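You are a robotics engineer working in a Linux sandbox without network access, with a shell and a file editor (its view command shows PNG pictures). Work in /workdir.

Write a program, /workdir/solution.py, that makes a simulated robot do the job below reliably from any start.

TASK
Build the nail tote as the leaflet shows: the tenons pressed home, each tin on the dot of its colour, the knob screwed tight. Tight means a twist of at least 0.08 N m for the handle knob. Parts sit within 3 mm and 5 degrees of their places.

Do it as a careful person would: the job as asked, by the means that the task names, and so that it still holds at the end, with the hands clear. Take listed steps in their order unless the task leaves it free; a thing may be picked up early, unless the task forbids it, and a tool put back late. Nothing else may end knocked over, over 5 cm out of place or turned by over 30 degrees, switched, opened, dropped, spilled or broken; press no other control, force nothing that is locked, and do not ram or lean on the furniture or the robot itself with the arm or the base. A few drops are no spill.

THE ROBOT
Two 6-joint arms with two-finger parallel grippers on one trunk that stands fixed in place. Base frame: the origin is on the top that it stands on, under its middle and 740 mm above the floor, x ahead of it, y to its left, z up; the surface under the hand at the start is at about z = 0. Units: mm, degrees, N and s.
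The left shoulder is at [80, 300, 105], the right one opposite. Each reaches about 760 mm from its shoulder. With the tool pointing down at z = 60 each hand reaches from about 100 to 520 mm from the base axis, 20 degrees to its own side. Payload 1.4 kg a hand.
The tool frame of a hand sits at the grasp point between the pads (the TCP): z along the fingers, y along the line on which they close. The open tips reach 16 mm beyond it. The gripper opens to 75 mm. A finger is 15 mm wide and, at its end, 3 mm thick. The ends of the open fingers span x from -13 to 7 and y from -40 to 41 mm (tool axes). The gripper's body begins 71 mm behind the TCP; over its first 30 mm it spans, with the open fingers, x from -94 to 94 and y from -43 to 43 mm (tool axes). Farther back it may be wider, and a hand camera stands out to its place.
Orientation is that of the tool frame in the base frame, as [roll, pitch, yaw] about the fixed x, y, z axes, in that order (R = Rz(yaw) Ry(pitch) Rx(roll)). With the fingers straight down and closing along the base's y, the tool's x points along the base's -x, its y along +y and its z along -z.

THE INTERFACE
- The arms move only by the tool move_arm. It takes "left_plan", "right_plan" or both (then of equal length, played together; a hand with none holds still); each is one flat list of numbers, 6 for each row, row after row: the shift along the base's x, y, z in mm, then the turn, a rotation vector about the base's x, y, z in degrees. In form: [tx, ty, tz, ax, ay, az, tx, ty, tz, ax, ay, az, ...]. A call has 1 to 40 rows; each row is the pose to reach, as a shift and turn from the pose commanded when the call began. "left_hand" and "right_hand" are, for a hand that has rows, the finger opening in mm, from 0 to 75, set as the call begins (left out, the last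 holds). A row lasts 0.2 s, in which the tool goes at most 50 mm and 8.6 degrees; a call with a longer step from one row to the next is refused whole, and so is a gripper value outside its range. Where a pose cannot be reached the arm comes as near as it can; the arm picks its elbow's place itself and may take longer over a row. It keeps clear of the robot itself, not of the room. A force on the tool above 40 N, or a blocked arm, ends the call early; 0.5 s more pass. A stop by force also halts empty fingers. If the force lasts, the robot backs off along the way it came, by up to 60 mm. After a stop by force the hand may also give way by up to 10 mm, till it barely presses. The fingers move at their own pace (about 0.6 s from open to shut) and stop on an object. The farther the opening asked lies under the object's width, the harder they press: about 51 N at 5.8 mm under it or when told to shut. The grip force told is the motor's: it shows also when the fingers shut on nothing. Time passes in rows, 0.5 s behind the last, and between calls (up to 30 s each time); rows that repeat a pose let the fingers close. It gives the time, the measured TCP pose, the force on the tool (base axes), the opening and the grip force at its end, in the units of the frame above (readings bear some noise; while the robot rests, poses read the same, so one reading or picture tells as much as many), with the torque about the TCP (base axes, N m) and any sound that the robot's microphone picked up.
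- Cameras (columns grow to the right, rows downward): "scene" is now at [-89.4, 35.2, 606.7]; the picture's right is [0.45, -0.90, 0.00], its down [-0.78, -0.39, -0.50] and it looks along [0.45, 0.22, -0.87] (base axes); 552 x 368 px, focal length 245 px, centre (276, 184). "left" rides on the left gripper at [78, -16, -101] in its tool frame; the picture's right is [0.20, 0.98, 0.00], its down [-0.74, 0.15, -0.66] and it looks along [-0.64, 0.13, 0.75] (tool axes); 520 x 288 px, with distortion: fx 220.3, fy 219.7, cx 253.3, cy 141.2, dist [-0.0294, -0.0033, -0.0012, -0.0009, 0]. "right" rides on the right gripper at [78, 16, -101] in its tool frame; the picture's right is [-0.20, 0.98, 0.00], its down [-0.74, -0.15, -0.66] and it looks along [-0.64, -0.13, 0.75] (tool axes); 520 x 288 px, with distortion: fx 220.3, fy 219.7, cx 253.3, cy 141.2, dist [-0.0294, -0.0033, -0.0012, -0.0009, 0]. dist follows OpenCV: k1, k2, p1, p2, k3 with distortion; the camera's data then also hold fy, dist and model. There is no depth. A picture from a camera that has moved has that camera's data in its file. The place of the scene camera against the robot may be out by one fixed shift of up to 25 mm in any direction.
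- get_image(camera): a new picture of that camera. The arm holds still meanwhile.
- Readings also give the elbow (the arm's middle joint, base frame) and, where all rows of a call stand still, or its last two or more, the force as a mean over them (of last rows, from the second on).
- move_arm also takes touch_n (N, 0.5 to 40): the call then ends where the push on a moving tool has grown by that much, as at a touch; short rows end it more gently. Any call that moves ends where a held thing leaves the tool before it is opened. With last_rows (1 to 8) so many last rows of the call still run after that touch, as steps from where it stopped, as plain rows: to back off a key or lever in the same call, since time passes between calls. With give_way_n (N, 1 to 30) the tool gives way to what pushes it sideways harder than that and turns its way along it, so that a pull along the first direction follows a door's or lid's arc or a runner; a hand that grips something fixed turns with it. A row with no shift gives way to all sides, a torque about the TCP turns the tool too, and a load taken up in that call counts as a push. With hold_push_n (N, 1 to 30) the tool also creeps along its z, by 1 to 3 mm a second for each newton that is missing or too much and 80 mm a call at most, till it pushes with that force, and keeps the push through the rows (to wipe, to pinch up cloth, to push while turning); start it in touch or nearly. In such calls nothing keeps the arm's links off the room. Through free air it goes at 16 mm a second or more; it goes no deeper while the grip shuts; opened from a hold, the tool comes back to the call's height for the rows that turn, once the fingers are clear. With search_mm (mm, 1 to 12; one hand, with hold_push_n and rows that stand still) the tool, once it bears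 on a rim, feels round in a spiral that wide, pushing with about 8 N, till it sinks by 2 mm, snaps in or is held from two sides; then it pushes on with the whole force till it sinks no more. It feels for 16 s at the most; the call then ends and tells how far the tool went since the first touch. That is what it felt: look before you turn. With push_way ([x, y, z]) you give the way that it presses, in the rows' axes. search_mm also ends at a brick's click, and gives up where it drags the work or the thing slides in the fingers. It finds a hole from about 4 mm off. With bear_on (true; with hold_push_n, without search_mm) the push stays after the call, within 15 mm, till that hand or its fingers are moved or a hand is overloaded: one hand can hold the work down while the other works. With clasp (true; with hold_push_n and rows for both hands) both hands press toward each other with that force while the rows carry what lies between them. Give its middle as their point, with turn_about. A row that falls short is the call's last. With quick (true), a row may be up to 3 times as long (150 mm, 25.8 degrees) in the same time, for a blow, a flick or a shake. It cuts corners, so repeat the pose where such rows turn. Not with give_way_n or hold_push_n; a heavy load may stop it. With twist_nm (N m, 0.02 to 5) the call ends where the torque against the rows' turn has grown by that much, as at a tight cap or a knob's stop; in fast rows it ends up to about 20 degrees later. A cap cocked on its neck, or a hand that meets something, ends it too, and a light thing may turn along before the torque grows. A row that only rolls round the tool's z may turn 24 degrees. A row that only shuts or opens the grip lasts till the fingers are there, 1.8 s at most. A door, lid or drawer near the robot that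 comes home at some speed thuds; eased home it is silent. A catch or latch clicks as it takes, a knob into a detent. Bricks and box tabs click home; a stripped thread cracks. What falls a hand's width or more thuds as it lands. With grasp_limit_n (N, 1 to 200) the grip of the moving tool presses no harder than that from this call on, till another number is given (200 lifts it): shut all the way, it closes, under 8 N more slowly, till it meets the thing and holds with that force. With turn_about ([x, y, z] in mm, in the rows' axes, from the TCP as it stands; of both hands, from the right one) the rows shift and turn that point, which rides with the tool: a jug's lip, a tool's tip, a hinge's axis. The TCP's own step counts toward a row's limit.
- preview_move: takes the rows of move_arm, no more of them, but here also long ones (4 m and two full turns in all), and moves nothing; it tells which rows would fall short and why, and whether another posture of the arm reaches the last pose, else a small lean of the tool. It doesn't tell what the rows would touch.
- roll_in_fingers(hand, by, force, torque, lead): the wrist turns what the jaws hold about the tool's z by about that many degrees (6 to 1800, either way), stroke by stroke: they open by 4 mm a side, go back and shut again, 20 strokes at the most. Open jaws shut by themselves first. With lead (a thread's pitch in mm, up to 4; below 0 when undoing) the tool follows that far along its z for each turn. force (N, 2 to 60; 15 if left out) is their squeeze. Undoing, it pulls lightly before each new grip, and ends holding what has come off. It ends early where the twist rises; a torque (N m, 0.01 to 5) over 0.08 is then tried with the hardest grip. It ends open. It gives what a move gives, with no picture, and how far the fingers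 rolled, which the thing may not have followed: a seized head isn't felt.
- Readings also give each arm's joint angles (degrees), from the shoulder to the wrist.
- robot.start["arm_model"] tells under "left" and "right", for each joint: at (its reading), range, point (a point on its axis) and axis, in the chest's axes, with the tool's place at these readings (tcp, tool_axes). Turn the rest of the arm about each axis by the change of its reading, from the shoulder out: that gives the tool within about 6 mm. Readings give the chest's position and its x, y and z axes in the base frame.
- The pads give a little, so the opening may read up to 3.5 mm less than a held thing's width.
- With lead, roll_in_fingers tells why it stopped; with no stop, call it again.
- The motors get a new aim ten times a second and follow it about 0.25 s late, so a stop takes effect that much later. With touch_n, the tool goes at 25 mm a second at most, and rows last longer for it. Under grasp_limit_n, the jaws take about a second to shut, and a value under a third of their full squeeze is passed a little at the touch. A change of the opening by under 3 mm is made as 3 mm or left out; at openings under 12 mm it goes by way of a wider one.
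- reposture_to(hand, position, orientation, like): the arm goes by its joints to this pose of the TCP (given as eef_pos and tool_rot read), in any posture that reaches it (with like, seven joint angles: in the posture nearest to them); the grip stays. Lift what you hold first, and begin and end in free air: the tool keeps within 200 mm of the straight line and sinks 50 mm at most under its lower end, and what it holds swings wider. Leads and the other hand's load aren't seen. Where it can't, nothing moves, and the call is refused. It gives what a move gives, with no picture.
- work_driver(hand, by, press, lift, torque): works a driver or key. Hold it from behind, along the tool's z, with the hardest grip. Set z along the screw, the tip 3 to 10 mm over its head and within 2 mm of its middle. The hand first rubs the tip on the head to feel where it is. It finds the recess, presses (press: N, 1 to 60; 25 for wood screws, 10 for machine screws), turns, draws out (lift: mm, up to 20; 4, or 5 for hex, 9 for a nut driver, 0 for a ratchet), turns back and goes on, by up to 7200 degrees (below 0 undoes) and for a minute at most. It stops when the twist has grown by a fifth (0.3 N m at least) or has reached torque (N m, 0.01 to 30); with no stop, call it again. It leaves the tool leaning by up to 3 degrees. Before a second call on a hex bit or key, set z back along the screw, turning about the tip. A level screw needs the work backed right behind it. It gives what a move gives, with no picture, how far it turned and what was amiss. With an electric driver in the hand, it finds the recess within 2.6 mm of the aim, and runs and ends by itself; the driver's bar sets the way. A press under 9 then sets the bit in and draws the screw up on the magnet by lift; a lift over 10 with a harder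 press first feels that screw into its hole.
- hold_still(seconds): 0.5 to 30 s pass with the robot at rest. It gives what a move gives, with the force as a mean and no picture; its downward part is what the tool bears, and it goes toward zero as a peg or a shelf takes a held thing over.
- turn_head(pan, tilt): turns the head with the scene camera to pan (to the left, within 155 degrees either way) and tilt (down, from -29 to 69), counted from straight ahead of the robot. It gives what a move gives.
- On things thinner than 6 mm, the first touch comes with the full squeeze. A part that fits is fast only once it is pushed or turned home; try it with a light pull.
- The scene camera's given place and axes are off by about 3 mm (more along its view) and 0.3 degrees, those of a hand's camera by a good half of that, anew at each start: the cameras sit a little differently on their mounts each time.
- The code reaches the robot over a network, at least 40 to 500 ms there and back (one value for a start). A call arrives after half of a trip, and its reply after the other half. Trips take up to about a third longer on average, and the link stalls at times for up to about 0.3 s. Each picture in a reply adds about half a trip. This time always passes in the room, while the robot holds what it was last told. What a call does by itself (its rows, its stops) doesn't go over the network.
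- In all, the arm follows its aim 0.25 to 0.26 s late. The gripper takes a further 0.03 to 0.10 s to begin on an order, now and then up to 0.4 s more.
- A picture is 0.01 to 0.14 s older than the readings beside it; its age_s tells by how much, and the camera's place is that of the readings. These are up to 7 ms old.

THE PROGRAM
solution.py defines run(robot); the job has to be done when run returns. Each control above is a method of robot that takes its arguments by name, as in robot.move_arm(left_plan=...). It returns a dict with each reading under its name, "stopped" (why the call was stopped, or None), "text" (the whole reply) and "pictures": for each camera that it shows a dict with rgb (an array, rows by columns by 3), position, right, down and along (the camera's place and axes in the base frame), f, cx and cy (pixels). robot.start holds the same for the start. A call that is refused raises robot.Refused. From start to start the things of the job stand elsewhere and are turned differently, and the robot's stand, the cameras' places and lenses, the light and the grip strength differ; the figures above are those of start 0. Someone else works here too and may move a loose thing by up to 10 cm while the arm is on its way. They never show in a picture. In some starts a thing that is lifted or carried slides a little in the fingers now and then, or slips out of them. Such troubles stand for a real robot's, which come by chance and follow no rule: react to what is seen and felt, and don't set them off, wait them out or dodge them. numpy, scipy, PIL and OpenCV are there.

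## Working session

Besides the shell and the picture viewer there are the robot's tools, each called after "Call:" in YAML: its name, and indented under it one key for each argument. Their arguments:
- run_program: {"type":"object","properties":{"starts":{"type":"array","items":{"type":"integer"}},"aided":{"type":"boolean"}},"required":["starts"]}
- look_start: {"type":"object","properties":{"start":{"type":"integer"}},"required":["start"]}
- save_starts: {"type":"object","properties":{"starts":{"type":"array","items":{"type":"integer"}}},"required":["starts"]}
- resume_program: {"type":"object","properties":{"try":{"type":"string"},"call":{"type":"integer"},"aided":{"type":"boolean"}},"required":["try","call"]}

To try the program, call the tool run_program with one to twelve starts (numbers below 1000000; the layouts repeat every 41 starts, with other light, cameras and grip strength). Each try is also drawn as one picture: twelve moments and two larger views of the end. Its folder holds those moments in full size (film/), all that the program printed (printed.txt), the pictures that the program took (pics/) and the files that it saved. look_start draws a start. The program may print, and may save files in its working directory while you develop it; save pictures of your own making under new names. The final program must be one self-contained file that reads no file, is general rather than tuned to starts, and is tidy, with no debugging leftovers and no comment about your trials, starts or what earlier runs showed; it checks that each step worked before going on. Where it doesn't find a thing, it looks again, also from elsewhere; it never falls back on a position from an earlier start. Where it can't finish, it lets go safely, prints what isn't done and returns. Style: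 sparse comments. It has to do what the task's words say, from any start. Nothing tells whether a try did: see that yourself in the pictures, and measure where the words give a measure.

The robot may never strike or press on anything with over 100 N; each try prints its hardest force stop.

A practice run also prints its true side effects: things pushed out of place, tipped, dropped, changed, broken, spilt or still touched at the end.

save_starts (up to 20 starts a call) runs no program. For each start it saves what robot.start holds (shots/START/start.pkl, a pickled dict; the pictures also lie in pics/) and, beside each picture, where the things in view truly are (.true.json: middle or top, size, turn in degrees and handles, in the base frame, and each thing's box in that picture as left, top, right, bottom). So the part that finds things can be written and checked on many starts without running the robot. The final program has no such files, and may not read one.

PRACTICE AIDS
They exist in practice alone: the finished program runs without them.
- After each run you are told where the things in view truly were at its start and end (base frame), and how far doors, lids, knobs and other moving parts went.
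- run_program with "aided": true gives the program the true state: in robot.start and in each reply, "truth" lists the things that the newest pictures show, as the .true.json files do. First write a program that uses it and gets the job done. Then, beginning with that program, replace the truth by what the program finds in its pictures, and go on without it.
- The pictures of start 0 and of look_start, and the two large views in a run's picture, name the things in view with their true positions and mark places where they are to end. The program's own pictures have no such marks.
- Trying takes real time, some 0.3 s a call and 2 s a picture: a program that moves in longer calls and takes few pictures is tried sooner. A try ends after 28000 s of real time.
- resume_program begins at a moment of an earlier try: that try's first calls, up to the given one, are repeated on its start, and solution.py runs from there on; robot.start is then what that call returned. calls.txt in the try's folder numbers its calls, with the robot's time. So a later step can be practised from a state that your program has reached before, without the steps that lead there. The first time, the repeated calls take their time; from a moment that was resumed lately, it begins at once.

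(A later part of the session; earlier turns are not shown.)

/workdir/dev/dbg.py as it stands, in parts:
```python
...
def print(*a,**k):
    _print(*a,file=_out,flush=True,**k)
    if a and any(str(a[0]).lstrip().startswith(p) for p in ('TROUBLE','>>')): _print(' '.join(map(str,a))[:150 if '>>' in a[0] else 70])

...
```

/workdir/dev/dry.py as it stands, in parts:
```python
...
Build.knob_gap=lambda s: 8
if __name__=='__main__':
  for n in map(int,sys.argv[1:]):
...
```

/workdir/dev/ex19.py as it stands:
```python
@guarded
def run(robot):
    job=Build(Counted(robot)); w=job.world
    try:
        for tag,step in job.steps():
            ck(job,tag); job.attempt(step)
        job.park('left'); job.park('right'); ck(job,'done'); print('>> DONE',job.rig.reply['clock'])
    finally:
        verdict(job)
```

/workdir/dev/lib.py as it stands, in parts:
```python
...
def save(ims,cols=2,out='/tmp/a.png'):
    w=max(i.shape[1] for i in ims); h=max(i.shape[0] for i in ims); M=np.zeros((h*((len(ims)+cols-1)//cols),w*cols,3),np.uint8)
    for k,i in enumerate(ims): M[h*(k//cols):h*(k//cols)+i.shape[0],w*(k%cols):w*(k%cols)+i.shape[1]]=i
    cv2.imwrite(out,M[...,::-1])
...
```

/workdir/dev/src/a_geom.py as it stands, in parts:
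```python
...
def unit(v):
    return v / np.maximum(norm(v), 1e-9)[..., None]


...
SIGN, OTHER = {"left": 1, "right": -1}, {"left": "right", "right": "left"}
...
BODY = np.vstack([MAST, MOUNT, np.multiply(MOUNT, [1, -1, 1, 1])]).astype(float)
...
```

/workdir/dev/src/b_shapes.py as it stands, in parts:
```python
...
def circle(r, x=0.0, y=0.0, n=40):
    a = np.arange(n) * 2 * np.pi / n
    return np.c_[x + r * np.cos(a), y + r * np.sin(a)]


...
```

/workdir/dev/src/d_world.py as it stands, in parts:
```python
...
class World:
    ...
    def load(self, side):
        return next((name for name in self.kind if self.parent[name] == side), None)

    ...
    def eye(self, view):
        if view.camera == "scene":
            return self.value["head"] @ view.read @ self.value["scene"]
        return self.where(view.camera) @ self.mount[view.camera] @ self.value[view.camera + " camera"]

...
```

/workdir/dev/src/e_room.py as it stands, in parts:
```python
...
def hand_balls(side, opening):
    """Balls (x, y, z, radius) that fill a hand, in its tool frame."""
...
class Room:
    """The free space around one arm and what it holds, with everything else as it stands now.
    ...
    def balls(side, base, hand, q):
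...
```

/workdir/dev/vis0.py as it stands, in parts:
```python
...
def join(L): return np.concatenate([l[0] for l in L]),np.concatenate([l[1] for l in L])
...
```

```bash
cd /workdir/dev; cat > x.py <<'E'
from lib import *
import re
D=pickle.load(open('../runs/048_start15/prev.pkl','rb'))
print(D[0][-1][:400])
Z=np.linspace(170,20,38); tab={}
for side,x,y,yaw,tilt,Q,t in D:
    m=re.search(r"fall short: row ([\d, ]+)",t); rows=[int(r)-3 for r in re.findall(r'\d+',m[1])] if m else []
    rows=[r for r in rows if r>=0]
    s='ok' if not rows else '%d%s'%(Z[rows[0]], '' if rows[-1]==37 else '-%d'%Z[rows[-1]])
    if rows and 'body' not in t: s+='?'
    tab.setdefault((side,x,y),[]).append(s)
for side in SIGN:
    print(side,'y=',*['%-14d'%y for y in range(60,241,20)])
    for x in range(-20,141,20): print('%4d  '%x,*['%-14s'%'/'.join(tab.get((side,x,y),[])) for y in range(60,241,20)])
E
python3 x.py
```

```text
left hand would fall short: row 2, 3, 4, 5, 6, 7, 8, 9, 10, 11, 12, 13, 14, 15, 16, 17, 18, 19, 20, 21, 22, 23, 24, 25, 26, 27, 28, 29, 30, 31, 32, 33, 34, 35, 36, 37, 38, 39, 40 (row 2: joint 4 at its end (1 is at the shoulder); short by 203.0 mm and 159.0 degrees; no clear posture reaches the last pose from here)
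left y= 60             80             100            120            140            160            180            200            220            240           
 -20   170?/170/170?  170?/145?/ok   170/170?/ok    ok/ok/ok       170?/52/ok     117/ok/170?    ok/24/170?     88/44/28       72/36/97?                    
   0   170/145?/141   165/137/ok     ok/141?/170    170?/ok/ok     56/170?/ok     170?/ok/36     72/28/72       105/64/97                                   
  20   60/165/101     101/60/ok      ok/80/170?     170?/44/ok     ok/76/170?     ok/170?/170?   68/101/105     101/117/105                                 
  40   170?/52?/76    52/170?/40     28/64/20       36/170?/88     36/101/170?    76/ok/170?     72/109/88      121/92                                      
  60   52/56/44       ok/141/68      48/ok/ok       ok/ok/52       117?/170?/56   170?/170?/ok   105/68/97                                                  
  80   ok/ok/165      ok/ok/ok       170?/129?/20   ok/ok/ok       125/170?/ok    20/170?/170?   109/56/72?     117/109                                     
 100   ok/ok/170?     ok/ok/170-153? ok/ok/ok       97?/48/170?    ok/ok/ok       125?/170?/52   24/84/28       105/121/44                                  
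 120   170?/ok/48     ok/ok/170-101? ok/ok/ok       ok/ok/84?      105?/ok/ok     92/170?/170?   ok/ok/170?     109/32/97                                   
 140   ok/170?/76     ok/ok/ok       ok/ok/52       84/170-76?/72  20/170-105?/ok ok/170?/52     170?/20/60     48/56?/105     109/109/97                   
right y= 60             80             100            120            140            160            180            200            220            240           
 -20   170            170            170            44             88             ok             ok             28             44             40            
   0   52             44             40             170            40             170            40             60             170            68            
  20   170            72             105            ok             170            76             68             68             68             76            
  40   60             ok             ok             ok             ok             28             68             68             68             72            
  60   52             170            137            ok             157            64             68             68             68             76            
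  80   ok             ok             ok             ok             ok             ok             72             72             68             68            
 100   ok             ok             ok             ok             ok             ok             52             68             68             68            
 120   ok             170            ok             ok             ok             36             32             68             68             68            
 140   ok             ok             36             ok             ok             ok             ok             ok             ok             24            
```

```bash
cd /workdir/dev; cat > q20.py <<'E'
from lib import *
import re
S=[]  # side, opening, allowed Q, refused q or None
for side,x,y,yaw,tilt,Q,t in pickle.load(open('../runs/048_start15/prev.pkl','rb')):
    m=re.search(r"fall short: row ([\d, ]+)",t); rows=[int(r)-3 for r in re.findall(r'\d+',m[1])] if m else []
    if not rows: S.append((side,50,Q,None))
    elif rows[0]>0 and "robot's body" in t.split('(')[1]: S.append((side,50,Q[:rows[0]],Q[rows[0]]))
for side,_,Q,t in pickle.load(open('../runs/044_start0/prev.pkl','rb')):
    m=re.search(r"fall short: row ([\d, ]+)",t); rows=[int(r)-1 for r in re.findall(r'\d+',m[1])] if m else []
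    if not rows: S.append((side,75,Q,None))
    elif rows[0]>1 and "robot's body" in t.split('(')[1]: S.append((side,75,Q[:rows[0]],Q[rows[0]]))
def pts(side,op,q):
    P,r=Room.balls(side,np.eye(4),hand_balls(side,op),q); return P,r
if __name__=='__main__':
    print(len(S),sum(s[3] is not None for s in S))
    # clearance field: least distance from each voxel to any allowed ball (mirrored into y>0)
    xs,ys,zs=np.arange(-120,220,4),np.arange(-20,440,4),np.arange(0,260,4)
    from scipy.spatial import cKDTree
    A=[];R=[]
    for side,op,Q,q in S:
        P,r=pts(side,op,Q[::-1][:12:2]); P=P[:,:-8]; r=r[:-8]; A.append(P.reshape(-1,3)); R.append(np.tile(r,len(P)))
    A=np.concatenate(A); R=np.concatenate(R); A[:,1]=abs(A[:,1])
    G=np.stack(np.meshgrid(xs,ys,zs,indexing='ij'),-1); F=np.full(G.shape[:3],99.)
    for r in np.unique(R.round()):
        F=np.minimum(F,cKDTree(A[R.round()==r]).query(G,distance_upper_bound=r+30)[0]-r)
    # blame: for each refusal, the ball that lies deepest in uncarved space
    blame=[]
    for side,op,Q,q in S:
        if q is not None:
            P,r=pts(side,op,q); P[:,1]=abs(P[:,1]); P=P[:-8]; r=r[:-8]
            D=unit(np.random.default_rng(0).normal(size=(30,3))); U=(P[:,None]+(r[:,None,None]+6)*D).reshape(-1,3)
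            I=np.round((U-[xs[0],ys[0],0])/4).astype(int); ok=((I>=0)&(I<F.shape)).all(1)&(U[:,0]<150)&(U[:,0]>-40)&((U[:,2]<170)|(U[:,1]<70))
            if ok.any():
                f=F[tuple(I[ok].T)]; blame.append([*U[ok][f.argmax()],f.max()])
    blame=np.array(blame); ims=[]
    for z in (12,28,44,60,76,92,116,140):
        im=np.clip(F[:,:,z//4]*8,0,200).astype(np.uint8); im=cv2.cvtColor(cv2.resize(im,None,fx=3.4,fy=3.4,interpolation=0),cv2.COLOR_GRAY2RGB)
        px=lambda x,y:(int((y-ys[0]+2)*.85),int((x-xs[0]+2)*.85))
        for b in BODY:
            if abs(b[2]-z)<b[3] and b[1]>=0: cv2.circle(im,px(*b[:2]),int(.85*np.sqrt(b[3]**2-(b[2]-z)**2)),(0,255,0))
        for b in blame[abs(blame[:,2]-z)<10]: cv2.circle(im,px(*b[:2]),2,(255,0,0),-1)
        for x in (0,100):
            for y in (0,100,200,300): cv2.drawMarker(im,px(x,y),(0,160,255),0,7)
        cv2.putText(im,'z=%d'%z,(5,15),0,.5,(255,255,0)); ims.append(im)
    save(ims,4)
E
python3 q20.py
```

```text
Traceback (most recent call last):
  File "/workdir/dev/q20.py", line 8, in <module>
    for side,_,Q,t in pickle.load(open('../runs/044_start0/prev.pkl','rb')):
                                  ~~~~^^^^^^^^^^^^^^^^^^^^^^^^^^^^^^^^^^^^
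FileNotFoundError: [Errno 2] No such file or directory: '../runs/044_start0/prev.pkl'
```

View /tmp/a.png

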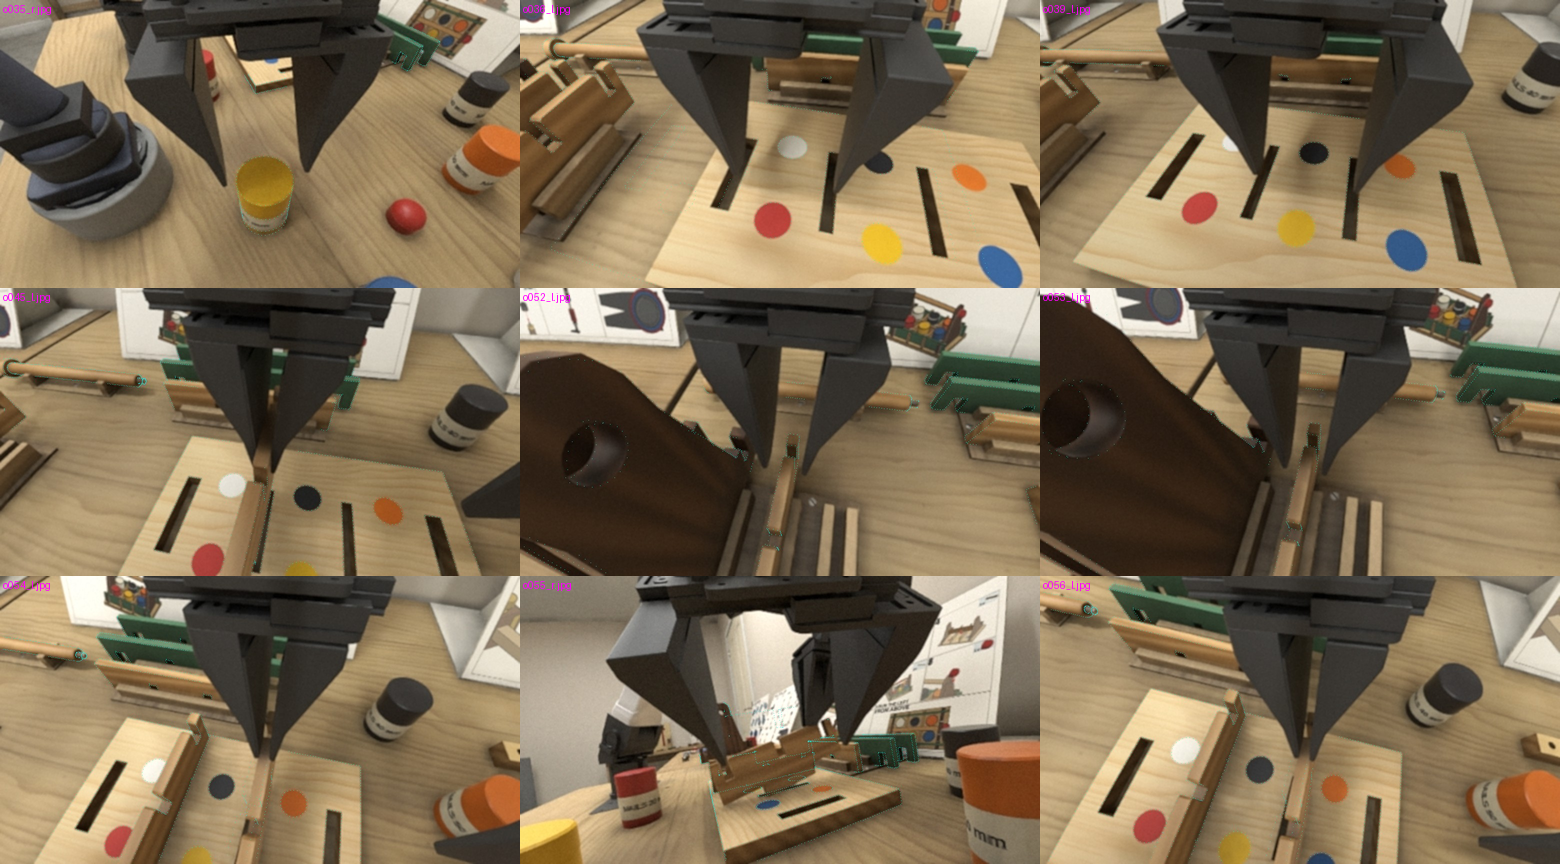

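```bash
cd /workdir/dev; wc -l src/*.py dbg.py ex19.py; ls ../runs/*/prev.pkl
```

```text
   193 src/a_geom.py
   150 src/b_shapes.py
   123 src/c_vision.py
   235 src/d_world.py
   157 src/e_room.py
   288 src/f_rig.py
   112 src/g_find.py
   260 src/h_hands.py
   276 src/i_job.py
   228 src/j_handle.py
    82 src/k_run.py
   136 dbg.py
     9 ex19.py
  2249 total
../runs/015_start3/prev.pkl
../runs/032_start9/prev.pkl
../runs/043_start0/prev.pkl
../runs/043_start1/prev.pkl
../runs/045_start0/prev.pkl
../runs/045_start1/prev.pkl
../runs/048_start15/prev.pkl
```

```bash
cd /workdir/dev; cat src/a_geom.py src/b_shapes.py
```

```text
"""Builds the nail tote: floor, cross dividers, ends, long divider, sides, tins, rod, knob.

Lengths are in mm, angles in degrees, poses are 4 x 4 matrices in the base frame.
"""
import contextlib
import functools
import itertools
import re

import cv2
import numpy as np


# ---------------------------------------------------------------- geometry

UP = np.array([0.0, 0.0, 1.0])


def rotv(v):
    return cv2.Rodrigues(np.radians(np.asarray(v, float)))[0]


def vrot(R):
    v = np.array([R[2, 1] - R[1, 2], R[0, 2] - R[2, 0], R[1, 0] - R[0, 1]]) / 2
    s, c = np.linalg.norm(v), (np.trace(R) - 1) / 2
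    if s < 1e-6:
        return np.degrees(v if c > 0 else cv2.Rodrigues(R)[0].ravel())
    return np.degrees(v * np.arctan2(s, c) / s)


def about(axis, angle):
    a, i, j = np.radians(angle), (axis + 1) % 3, (axis + 2) % 3
    R = np.zeros(np.shape(a) + (3, 3))
    R[..., axis, axis] = 1
    R[..., i, i] = R[..., j, j] = np.cos(a)
    R[..., j, i] = np.sin(a)
    R[..., i, j] = -R[..., j, i]
    return R


def Rx(a):
    return about(0, a)


def Ry(a):
    return about(1, a)


def Rz(a):
    return about(2, a)


def pose(R=np.eye(3), p=(0, 0, 0)):
    T = np.zeros(R.shape[:-2] + (4, 4))
    T[..., :3, :3], T[..., :3, 3], T[..., 3, 3] = R, p, 1
    return T


def shift(x, y, z):
    return pose(p=(x, y, z))


def back_turn(R):
    return np.swapaxes(R, -1, -2)


def inv(T):
    R = back_turn(T[..., :3, :3])
    return pose(R, -(R @ T[..., :3, 3:])[..., 0])


def nudge(v):
    return pose(rotv(v[3:]), v[:3])


def offset(T):
    return np.r_[T[:3, 3], vrot(T[:3, :3])]


def apply(T, P):
    return np.asarray(P, float) @ T[:3, :3].T + T[:3, 3]


def norm(v):
    return np.linalg.norm(v, axis=-1)


def unit(v):
    return v / np.maximum(norm(v), 1e-9)[..., None]


def wrap(a, period=360):
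    return (a + period / 2) % period - period / 2


def heading(v):
    return np.degrees(np.arctan2(v[..., 1], v[..., 0]))


def blend(A, B, t):
    turn = rotv(t * vrot(B[:3, :3] @ A[:3, :3].T))
    return pose(turn @ A[:3, :3], A[:3, 3] + t * (B[:3, 3] - A[:3, 3]))


def down(yaw=0.0, tilt=0.0):
    """Fingers down, the camera looking toward yaw; tilt swings the fingers that way."""
    return Rz(yaw) @ Ry(-tilt) @ np.diag([-1.0, 1.0, -1.0])


# ---------------------------------------------------------------- arm kinematics

SIGN, OTHER = {"left": 1, "right": -1}, {"left": "right", "right": "left"}
UPPER_ARM, FOREARM, FOREARM_BEND, WRIST = 264.0, 252.2, 13.78, 74.0
HAND = np.array([44.0, 0.0, 165.7])
LIMITS = np.array([[-148, 173], [-88, 118], [24, 175], [-88, 88], [2, 178], [-118, 118]], float)
# Balls (x, y, z, radius) that fill the mast and the mounts of both arms.
MAST = [[6, 0, 25, 54], [3, 0, 80, 42], [-10, 0, 140, 34], [-20, 0, 195, 32], [-35, 0, 250, 34], [-45, 0, 310, 38],
        [-55, 0, 370, 40], [-65, 0, 430, 40], [-80, 0, 500, 60], [-90, 0, 600, 90]]
MOUNT = [[62, 300, 40, 58], [66, 296, 95, 58], [70, 300, 128, 52], [70, 215, 36, 30], [86, 232, 40, 22],
         [78, 350, 45, 38], [60, 144, 71, 3], [42, 98, 103, 3], [25, 49, 147, 3]]
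BODY = np.vstack([MAST, MOUNT, np.multiply(MOUNT, [1, -1, 1, 1])]).astype(float)


def arm_base(side):
    return np.array([60.0, 300.0 * SIGN[side], 105.0])


def links(side, q):
    """The tool's pose, and the places of shoulder, elbow and both wrist joints."""
    s, q = SIGN[side], np.moveaxis(q, -1, 0)
    A = Rz(-s * q[0])
    shoulder = arm_base(side) + A[..., 0] * 20
    elbow = shoulder + (A @ Ry(q[1]))[..., 2] * UPPER_ARM
    wrist = elbow + (A @ Ry(q[1] + q[2] - FOREARM_BEND))[..., 2] * FOREARM
    B = A @ Ry(q[1] + q[2] + q[3])
    knuckle = wrist + B[..., 2] * WRIST
    R = B @ Rx(-s * (q[4] - 90)) @ Rz(-s * q[5])
    return pose(R, knuckle + R @ HAND), (shoulder, elbow, wrist, knuckle)


def fk(side, q):
    return links(side, q)[0]


def ik(side, T):
    """Joint angles for a tool pose; the elbow comes out straight where the pose is too far."""
    s, R = SIGN[side], T[..., :3, :3]
    w = T[..., :3, 3] - R @ HAND - arm_base(side)
    swing = heading(w)
    R = Rz(-swing) @ R
    pitch = (heading(R[..., ::-2, 2]) + 60) % 360 - 60
    bend = np.degrees(np.arcsin(np.clip(-R[..., 1, 2], -1, 1)))
    u = np.stack([w[..., 2], norm(w[..., :2]) - 20], -1) - Ry(pitch)[..., ::-2, 2] * WRIST
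    e = np.arccos(np.clip((norm(u) ** 2 - UPPER_ARM ** 2 - FOREARM ** 2) / (2 * UPPER_ARM * FOREARM), -1, 1))
    q1 = heading(u) - np.degrees(np.arctan2(FOREARM * np.sin(e), UPPER_ARM + FOREARM * np.cos(e)))
    q2 = np.degrees(e) + FOREARM_BEND
    roll = heading((Rx(-bend) @ Ry(-pitch) @ R)[..., 0])
    return np.stack([-s * swing, q1, q2, pitch - q1 - q2, 90 - s * bend, -s * roll], -1)


def slack(q):
    """Degrees left to the nearest joint limit; a straight elbow and a wrist over the arm's base count as limits too."""
    pitches = np.radians(np.cumsum(q[..., 1:4], -1) - [0, FOREARM_BEND, 0])
    outreach = 20 + np.sin(pitches) @ [UPPER_ARM, FOREARM, WRIST]
    spare = np.minimum((q - LIMITS[:, 0]) * [1, 1, 0.4, 1, 1, 1], LIMITS[:, 1] - q).min(-1)
    return np.minimum(spare, (outreach - 90) / 5)


def jacobian(side, q):
    """Shift (mm) and turn (degrees) of the TCP, in base axes, for each degree of each joint."""
    T, (shoulder, elbow, wrist, knuckle) = links(side, q)
    s = SIGN[side]
    B = Rz(-s * q[0]) @ Ry(q[1] + q[2] + q[3])
    axes = np.array([[0, 0, -s], B[:, 1], B[:, 1], B[:, 1], -s * B[:, 0], -s * T[:3, 2]])
    points = np.array([arm_base(side), shoulder, elbow, wrist, knuckle, knuckle])
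    return np.vstack([np.radians(np.cross(axes, T[:3, 3] - points)).T, axes.T])


def burden(side, q):
    """The torque (N m) that the arm's own weight puts on each joint."""
    T, (shoulder, elbow, wrist, knuckle) = links(side, q)
    B = Rz(-SIGN[side] * q[0]) @ Ry(q[1] + q[2] + q[3])
    at = np.array([(shoulder + elbow) / 2, (elbow + wrist) / 2, (wrist + knuckle) / 2, knuckle + 60 * T[:3, 2]])
    weight = np.array([13.0, 10.0, 4.4, 10.0])
    joints = zip((shoulder, elbow, wrist, knuckle), (B[:, 1],) * 3 + (-SIGN[side] * B[:, 0],))
    torque = [weight[k:] @ (at[k:] - p) @ [a[1], -a[0], 0] / 1000 for k, (p, a) in enumerate(joints)]
    return np.r_[0, torque, 0]


def sag(side, q):
    return burden(side, q) * [0, 0.04, 0.05, 0.14, 0.12, 0]


# ---------------------------------------------------------------- the parts

class Solid:
    """A body made from a flat outline, in its own frame, with points along its edges.

    An edge of kind 0 shows only as a silhouette, 1 is a crease, 2 a flat mark. The faces that meet there have
    the normals n1, n2 and reach as far as w1, w2.
    """

    def __init__(self, frame, box, loops, edges):
        self.frame, self.back, self.box = frame, inv(frame), np.array(box, float)
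        self.corner = np.min(loops[0], 0) - 20
        mask = np.zeros(np.ceil((np.max(loops[0], 0) + 20 - self.corner) * 2).astype(int)[::-1], np.uint8)
        for k, loop in enumerate(loops):
            cv2.fillPoly(mask, [np.round((loop - self.corner) * 32).astype(np.int32)], int(k == 0), shift=4)
        self.field = (cv2.distanceTransform(1 - mask, cv2.DIST_L2, 5) - cv2.distanceTransform(mask, cv2.DIST_L2, 5)) / 2
        rows = []
        for a, b, *faces, kind in edges:
            length = norm(b - a)
            n = max(1, round(length / 2.5))
            rows += [np.r_[a + (b - a) * (k + 0.5) / n, unit(b - a), np.ravel(faces), kind, length / n] for k in range(n)]
        rows = np.array(rows)
        self.points, self.kind, self.step = apply(frame, rows[:, :3]), rows[:, 18], rows[:, 19]
        self.way, self.n1, self.n2, self.w1, self.w2 = (rows[:, k:k + 3] @ frame[:3, :3].T for k in range(3, 18, 3))
        self.corners = apply(frame, list(itertools.product(*self.box.T)))
        ticks = (np.linspace(a, b, int((b - a) / 18) + 2) for a, b in self.box.T)
        grid = apply(frame, list(itertools.product(*ticks)))
        self.bulk = np.r_[grid[self.distance(grid) < 1], self.points[::len(self.points) // 43 + 1]]

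    def flat_distance(self, P):
        cell = (P - self.corner) * 2
        inside = np.clip(cell, 0, np.array(self.field.shape[::-1]) - 1)
        index = np.round(inside).astype(int)
        return self.field[index[..., 1], index[..., 0]] + 0.4 * norm(cell - inside)

    def hides(self, eye, P):
        """Which of the points the body hides from the eye."""
        ray, out = unit(P - eye), np.zeros(len(P), bool)
        way = ray @ self.frame[:3, :3]
        t = (self.box[:, None] - apply(self.back, eye)) / np.where(abs(way) < 1e-9, 1e-9, way)
        t0, t1 = np.maximum(t.min(0).max(1), 0), np.minimum(t.max(0).min(1), norm(P - eye) - 1)
        i = np.flatnonzero(t0 < t1)
        if len(i):
            t = t0[i, None] + (t1 - t0)[i, None] * np.linspace(0.03, 0.97, 14)
            out[i] = (self.distance(eye + ray[i, None] * t[..., None]) < -1).any(1)
        return out


class Prism(Solid):
    """An outline drawn out along z."""

    def __init__(self, outline, low, high, frame=np.eye(4), holes=(), marks=()):
        loops, edges = [np.array(outline, float), *(hole[::-1] for hole in holes)], []
        for loop in loops:
            for a, b, c in self.runs(loop):
                n1, n2 = np.cross(unit(b - a), UP), np.cross(unit(c - b), UP)
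                edges += [(a + z * UP, b + z * UP, n1, s * UP, s * (low - high) * UP, -15 * n1, 1)
                          for z, s in ((low, -1), (high, 1))]
                edges.append((b + low * UP, b + high * UP, n1, n2, a - b, c - b, n1 @ n2 < 0.8))
        edges += [(a + high * UP, b + high * UP, UP, UP, UP, UP, 2) for loop in marks for a, b, _ in self.runs(loop)]
        super().__init__(frame, [[*loops[0].min(0), low], [*loops[0].max(0), high]], loops, edges)

    @staticmethod
    def runs(loop):
        loop = np.c_[loop, np.zeros(len(loop))]
        return zip(loop, np.roll(loop, -1, 0), np.roll(loop, -2, 0))

    def distance(self, P):
        P = apply(self.back, P)
        flat, tall = self.flat_distance(P[..., :2]), np.maximum(self.box[0, 2] - P[..., 2], P[..., 2] - self.box[1, 2])
        return np.where((flat > 0) & (tall > 0), np.hypot(flat, tall), np.maximum(flat, tall))


class Lathe(Solid):
    """A profile of (radius, z) turned about z; where it runs straight through a point, that ring is a mark."""

    def __init__(self, profile, frame=np.eye(4)):
        profile, edges = np.array(profile, float), []
        line = np.insert(profile, 1, 0, 1)
        before, after = Rz(-4.5), Rz(4.5)
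        for a, b, c in zip(line, line[1:], line[2:]):
            n1, n2 = np.cross([0, 1, 0], unit(b - a)), np.cross([0, 1, 0], unit(c - b))
            kind = 2 if n1 @ n2 > 0.999 else n1 @ n2 < 0.6
            facet = [(before @ b, after @ b, n1, n2, a - b, c - b, kind)]
            facet += [(after @ b, after @ c, n2, after @ after @ n2, UP, UP, 0)] * int(c[0] > 0)
            edges += [(*(np.array(edge[:6]) @ R), edge[6]) for edge in facet for R in Rz(np.arange(0, 360, 9))]
        (radius, high), low = profile.max(0), profile[:, 1].min()
        super().__init__(frame, [[-radius, -radius, low], [radius, radius, high]],
                         [np.r_[profile, profile[::-1] * [-1, 1]]], edges)

    def distance(self, P):
        P = apply(self.back, P)
        return self.flat_distance(np.stack([norm(P[..., :2]), P[..., 2]], -1))


def circle(r, x=0.0, y=0.0, n=40):
    a = np.arange(n) * 2 * np.pi / n
    return np.c_[x + r * np.cos(a), y + r * np.sin(a)]


def rectangle(w, h, x=0.0, y=0.0):
    return np.array([[-w, -h], [w, -h], [w, h], [-w, h]]) / 2 + [x, y]


def block(length, width, low, high):
    return Prism(rectangle(length, width), low, high)


def panel(half, thickness, holes=()):
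    """An upright board, x along it and z up, from the right half of its outline."""
    outline = list(half) + [(-x, z) for x, z in half[::-1]]
    return Prism(outline, -thickness / 2, thickness / 2, pose(Rx(90)), holes)


def notch(x, width, mouth, way=1):
    a, b = x - way * width / 2, x + way * width / 2
    return [(a, mouth), (a, 20), (b, 20), (b, mouth)]


# The tote's own frame lies in the middle of the floor's top face, with x toward the knob.
FLOOR_TOP, CROSS_X, END_X, SIDE_Y, ROD_Z = 14.0, 31.0, 96.0, 58.0, 130.0
TIN_RADIUS, TIN_HEIGHT = 20.0, 58.0
DOTS = {"white": (-62.5, 29), "black": (0, 29), "orange": (62.5, 29),
        "red": (-62.5, -29), "yellow": (0, -29), "blue": (62.5, -29)}
SLOTS = [rectangle(width, 60, s * x) for x, width in ((CROSS_X, 8), (END_X, 12)) for s in (-1, 1)]
FOOT = [(30, -12), (30, 0), (72, 0), (72, 40)] + notch(SIDE_Y, 8.8, 40, -1)
SHAPES = {
    "floor": Prism(rectangle(235.5, 149.5), -FLOOR_TOP, 0, marks=[circle(11, *at, n=24) for at in DOTS.values()] + SLOTS),
    "cross": panel(FOOT + [(4.3, 40), (4.3, 20)], 8),
    "end": panel(FOOT + [(46, 40), (23, 120), (20, 144), (9, 154)], 12, [circle(8.5, 0, ROD_Z, 24)]),
    "long": panel(notch(CROSS_X, 8.8, 0) + [(89, 0), (89, 40)], 8),
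    "side": panel(notch(CROSS_X, 8.8, 0) + notch(END_X, 12.8, 0) + [(115, 0), (115, 40)], 8),
    "rod": Lathe([(0, -113), (13, -113), (13, -103), (8, -103), (8, 102), (7, 103), (3.6, 103), (3.6, 111), (0, 113)],
                 pose(Ry(90))),
    "tin": Lathe([(0, 0), *((TIN_RADIUS, z) for z in (0, 10, 34.5, TIN_HEIGHT)), (0, TIN_HEIGHT)]),
    "knob": Lathe([(0, 0), (14, 0), (14, 12), (13.2, 15), (11.4, 17.6), (8.4, 19.9), (4.5, 21.4), (0, 22)]),
}

WEIGHT = {"floor": 3.0, "end": 1.5, "tin": 1.5, "cross": 0.5, "long": 0.5, "side": 0.6}

# The racks and the leaflet stand together, in a frame at the middle of the long divider's rack.
RACKED = {"long": pose(Rz(-90), [0, 0, 4]), "side 1": pose(Rz(-90), [40, 0, 4]), "side 2": pose(Rz(-90), [80, 0, 4]),
          "cross 1": shift(-125, 207, 16), "cross 2": shift(-125, 249, 16), "end 1": shift(-125, 291, 16),
          "end 2": shift(-125, 333, 16), "rod": pose(Rz(-90), [24, 250, 22])}
FIXTURES = [("rails", block(122, 160, 0, 20), shift(40, 0, 0)), ("rails", block(100, 170, 0, 20), shift(-125, 270, 0)),
            ("cradle", panel([(55, 3), (55, 22), (65, 22), (65, 0)], 28), pose(Rz(90), [24, 255, 0])),
            ("other kit", block(40, 230, 0, 30), shift(10, -450, 0)),
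            ("other kit", block(260, 300, 0, 50), shift(-10, -660, 0))]
FIXTURES += [("board", block(40, width, 0, 320), pose(Ry(22), [134, y, -8]))
             for y, width in ((15, 430), (-565, 440), (600, 440))]
```

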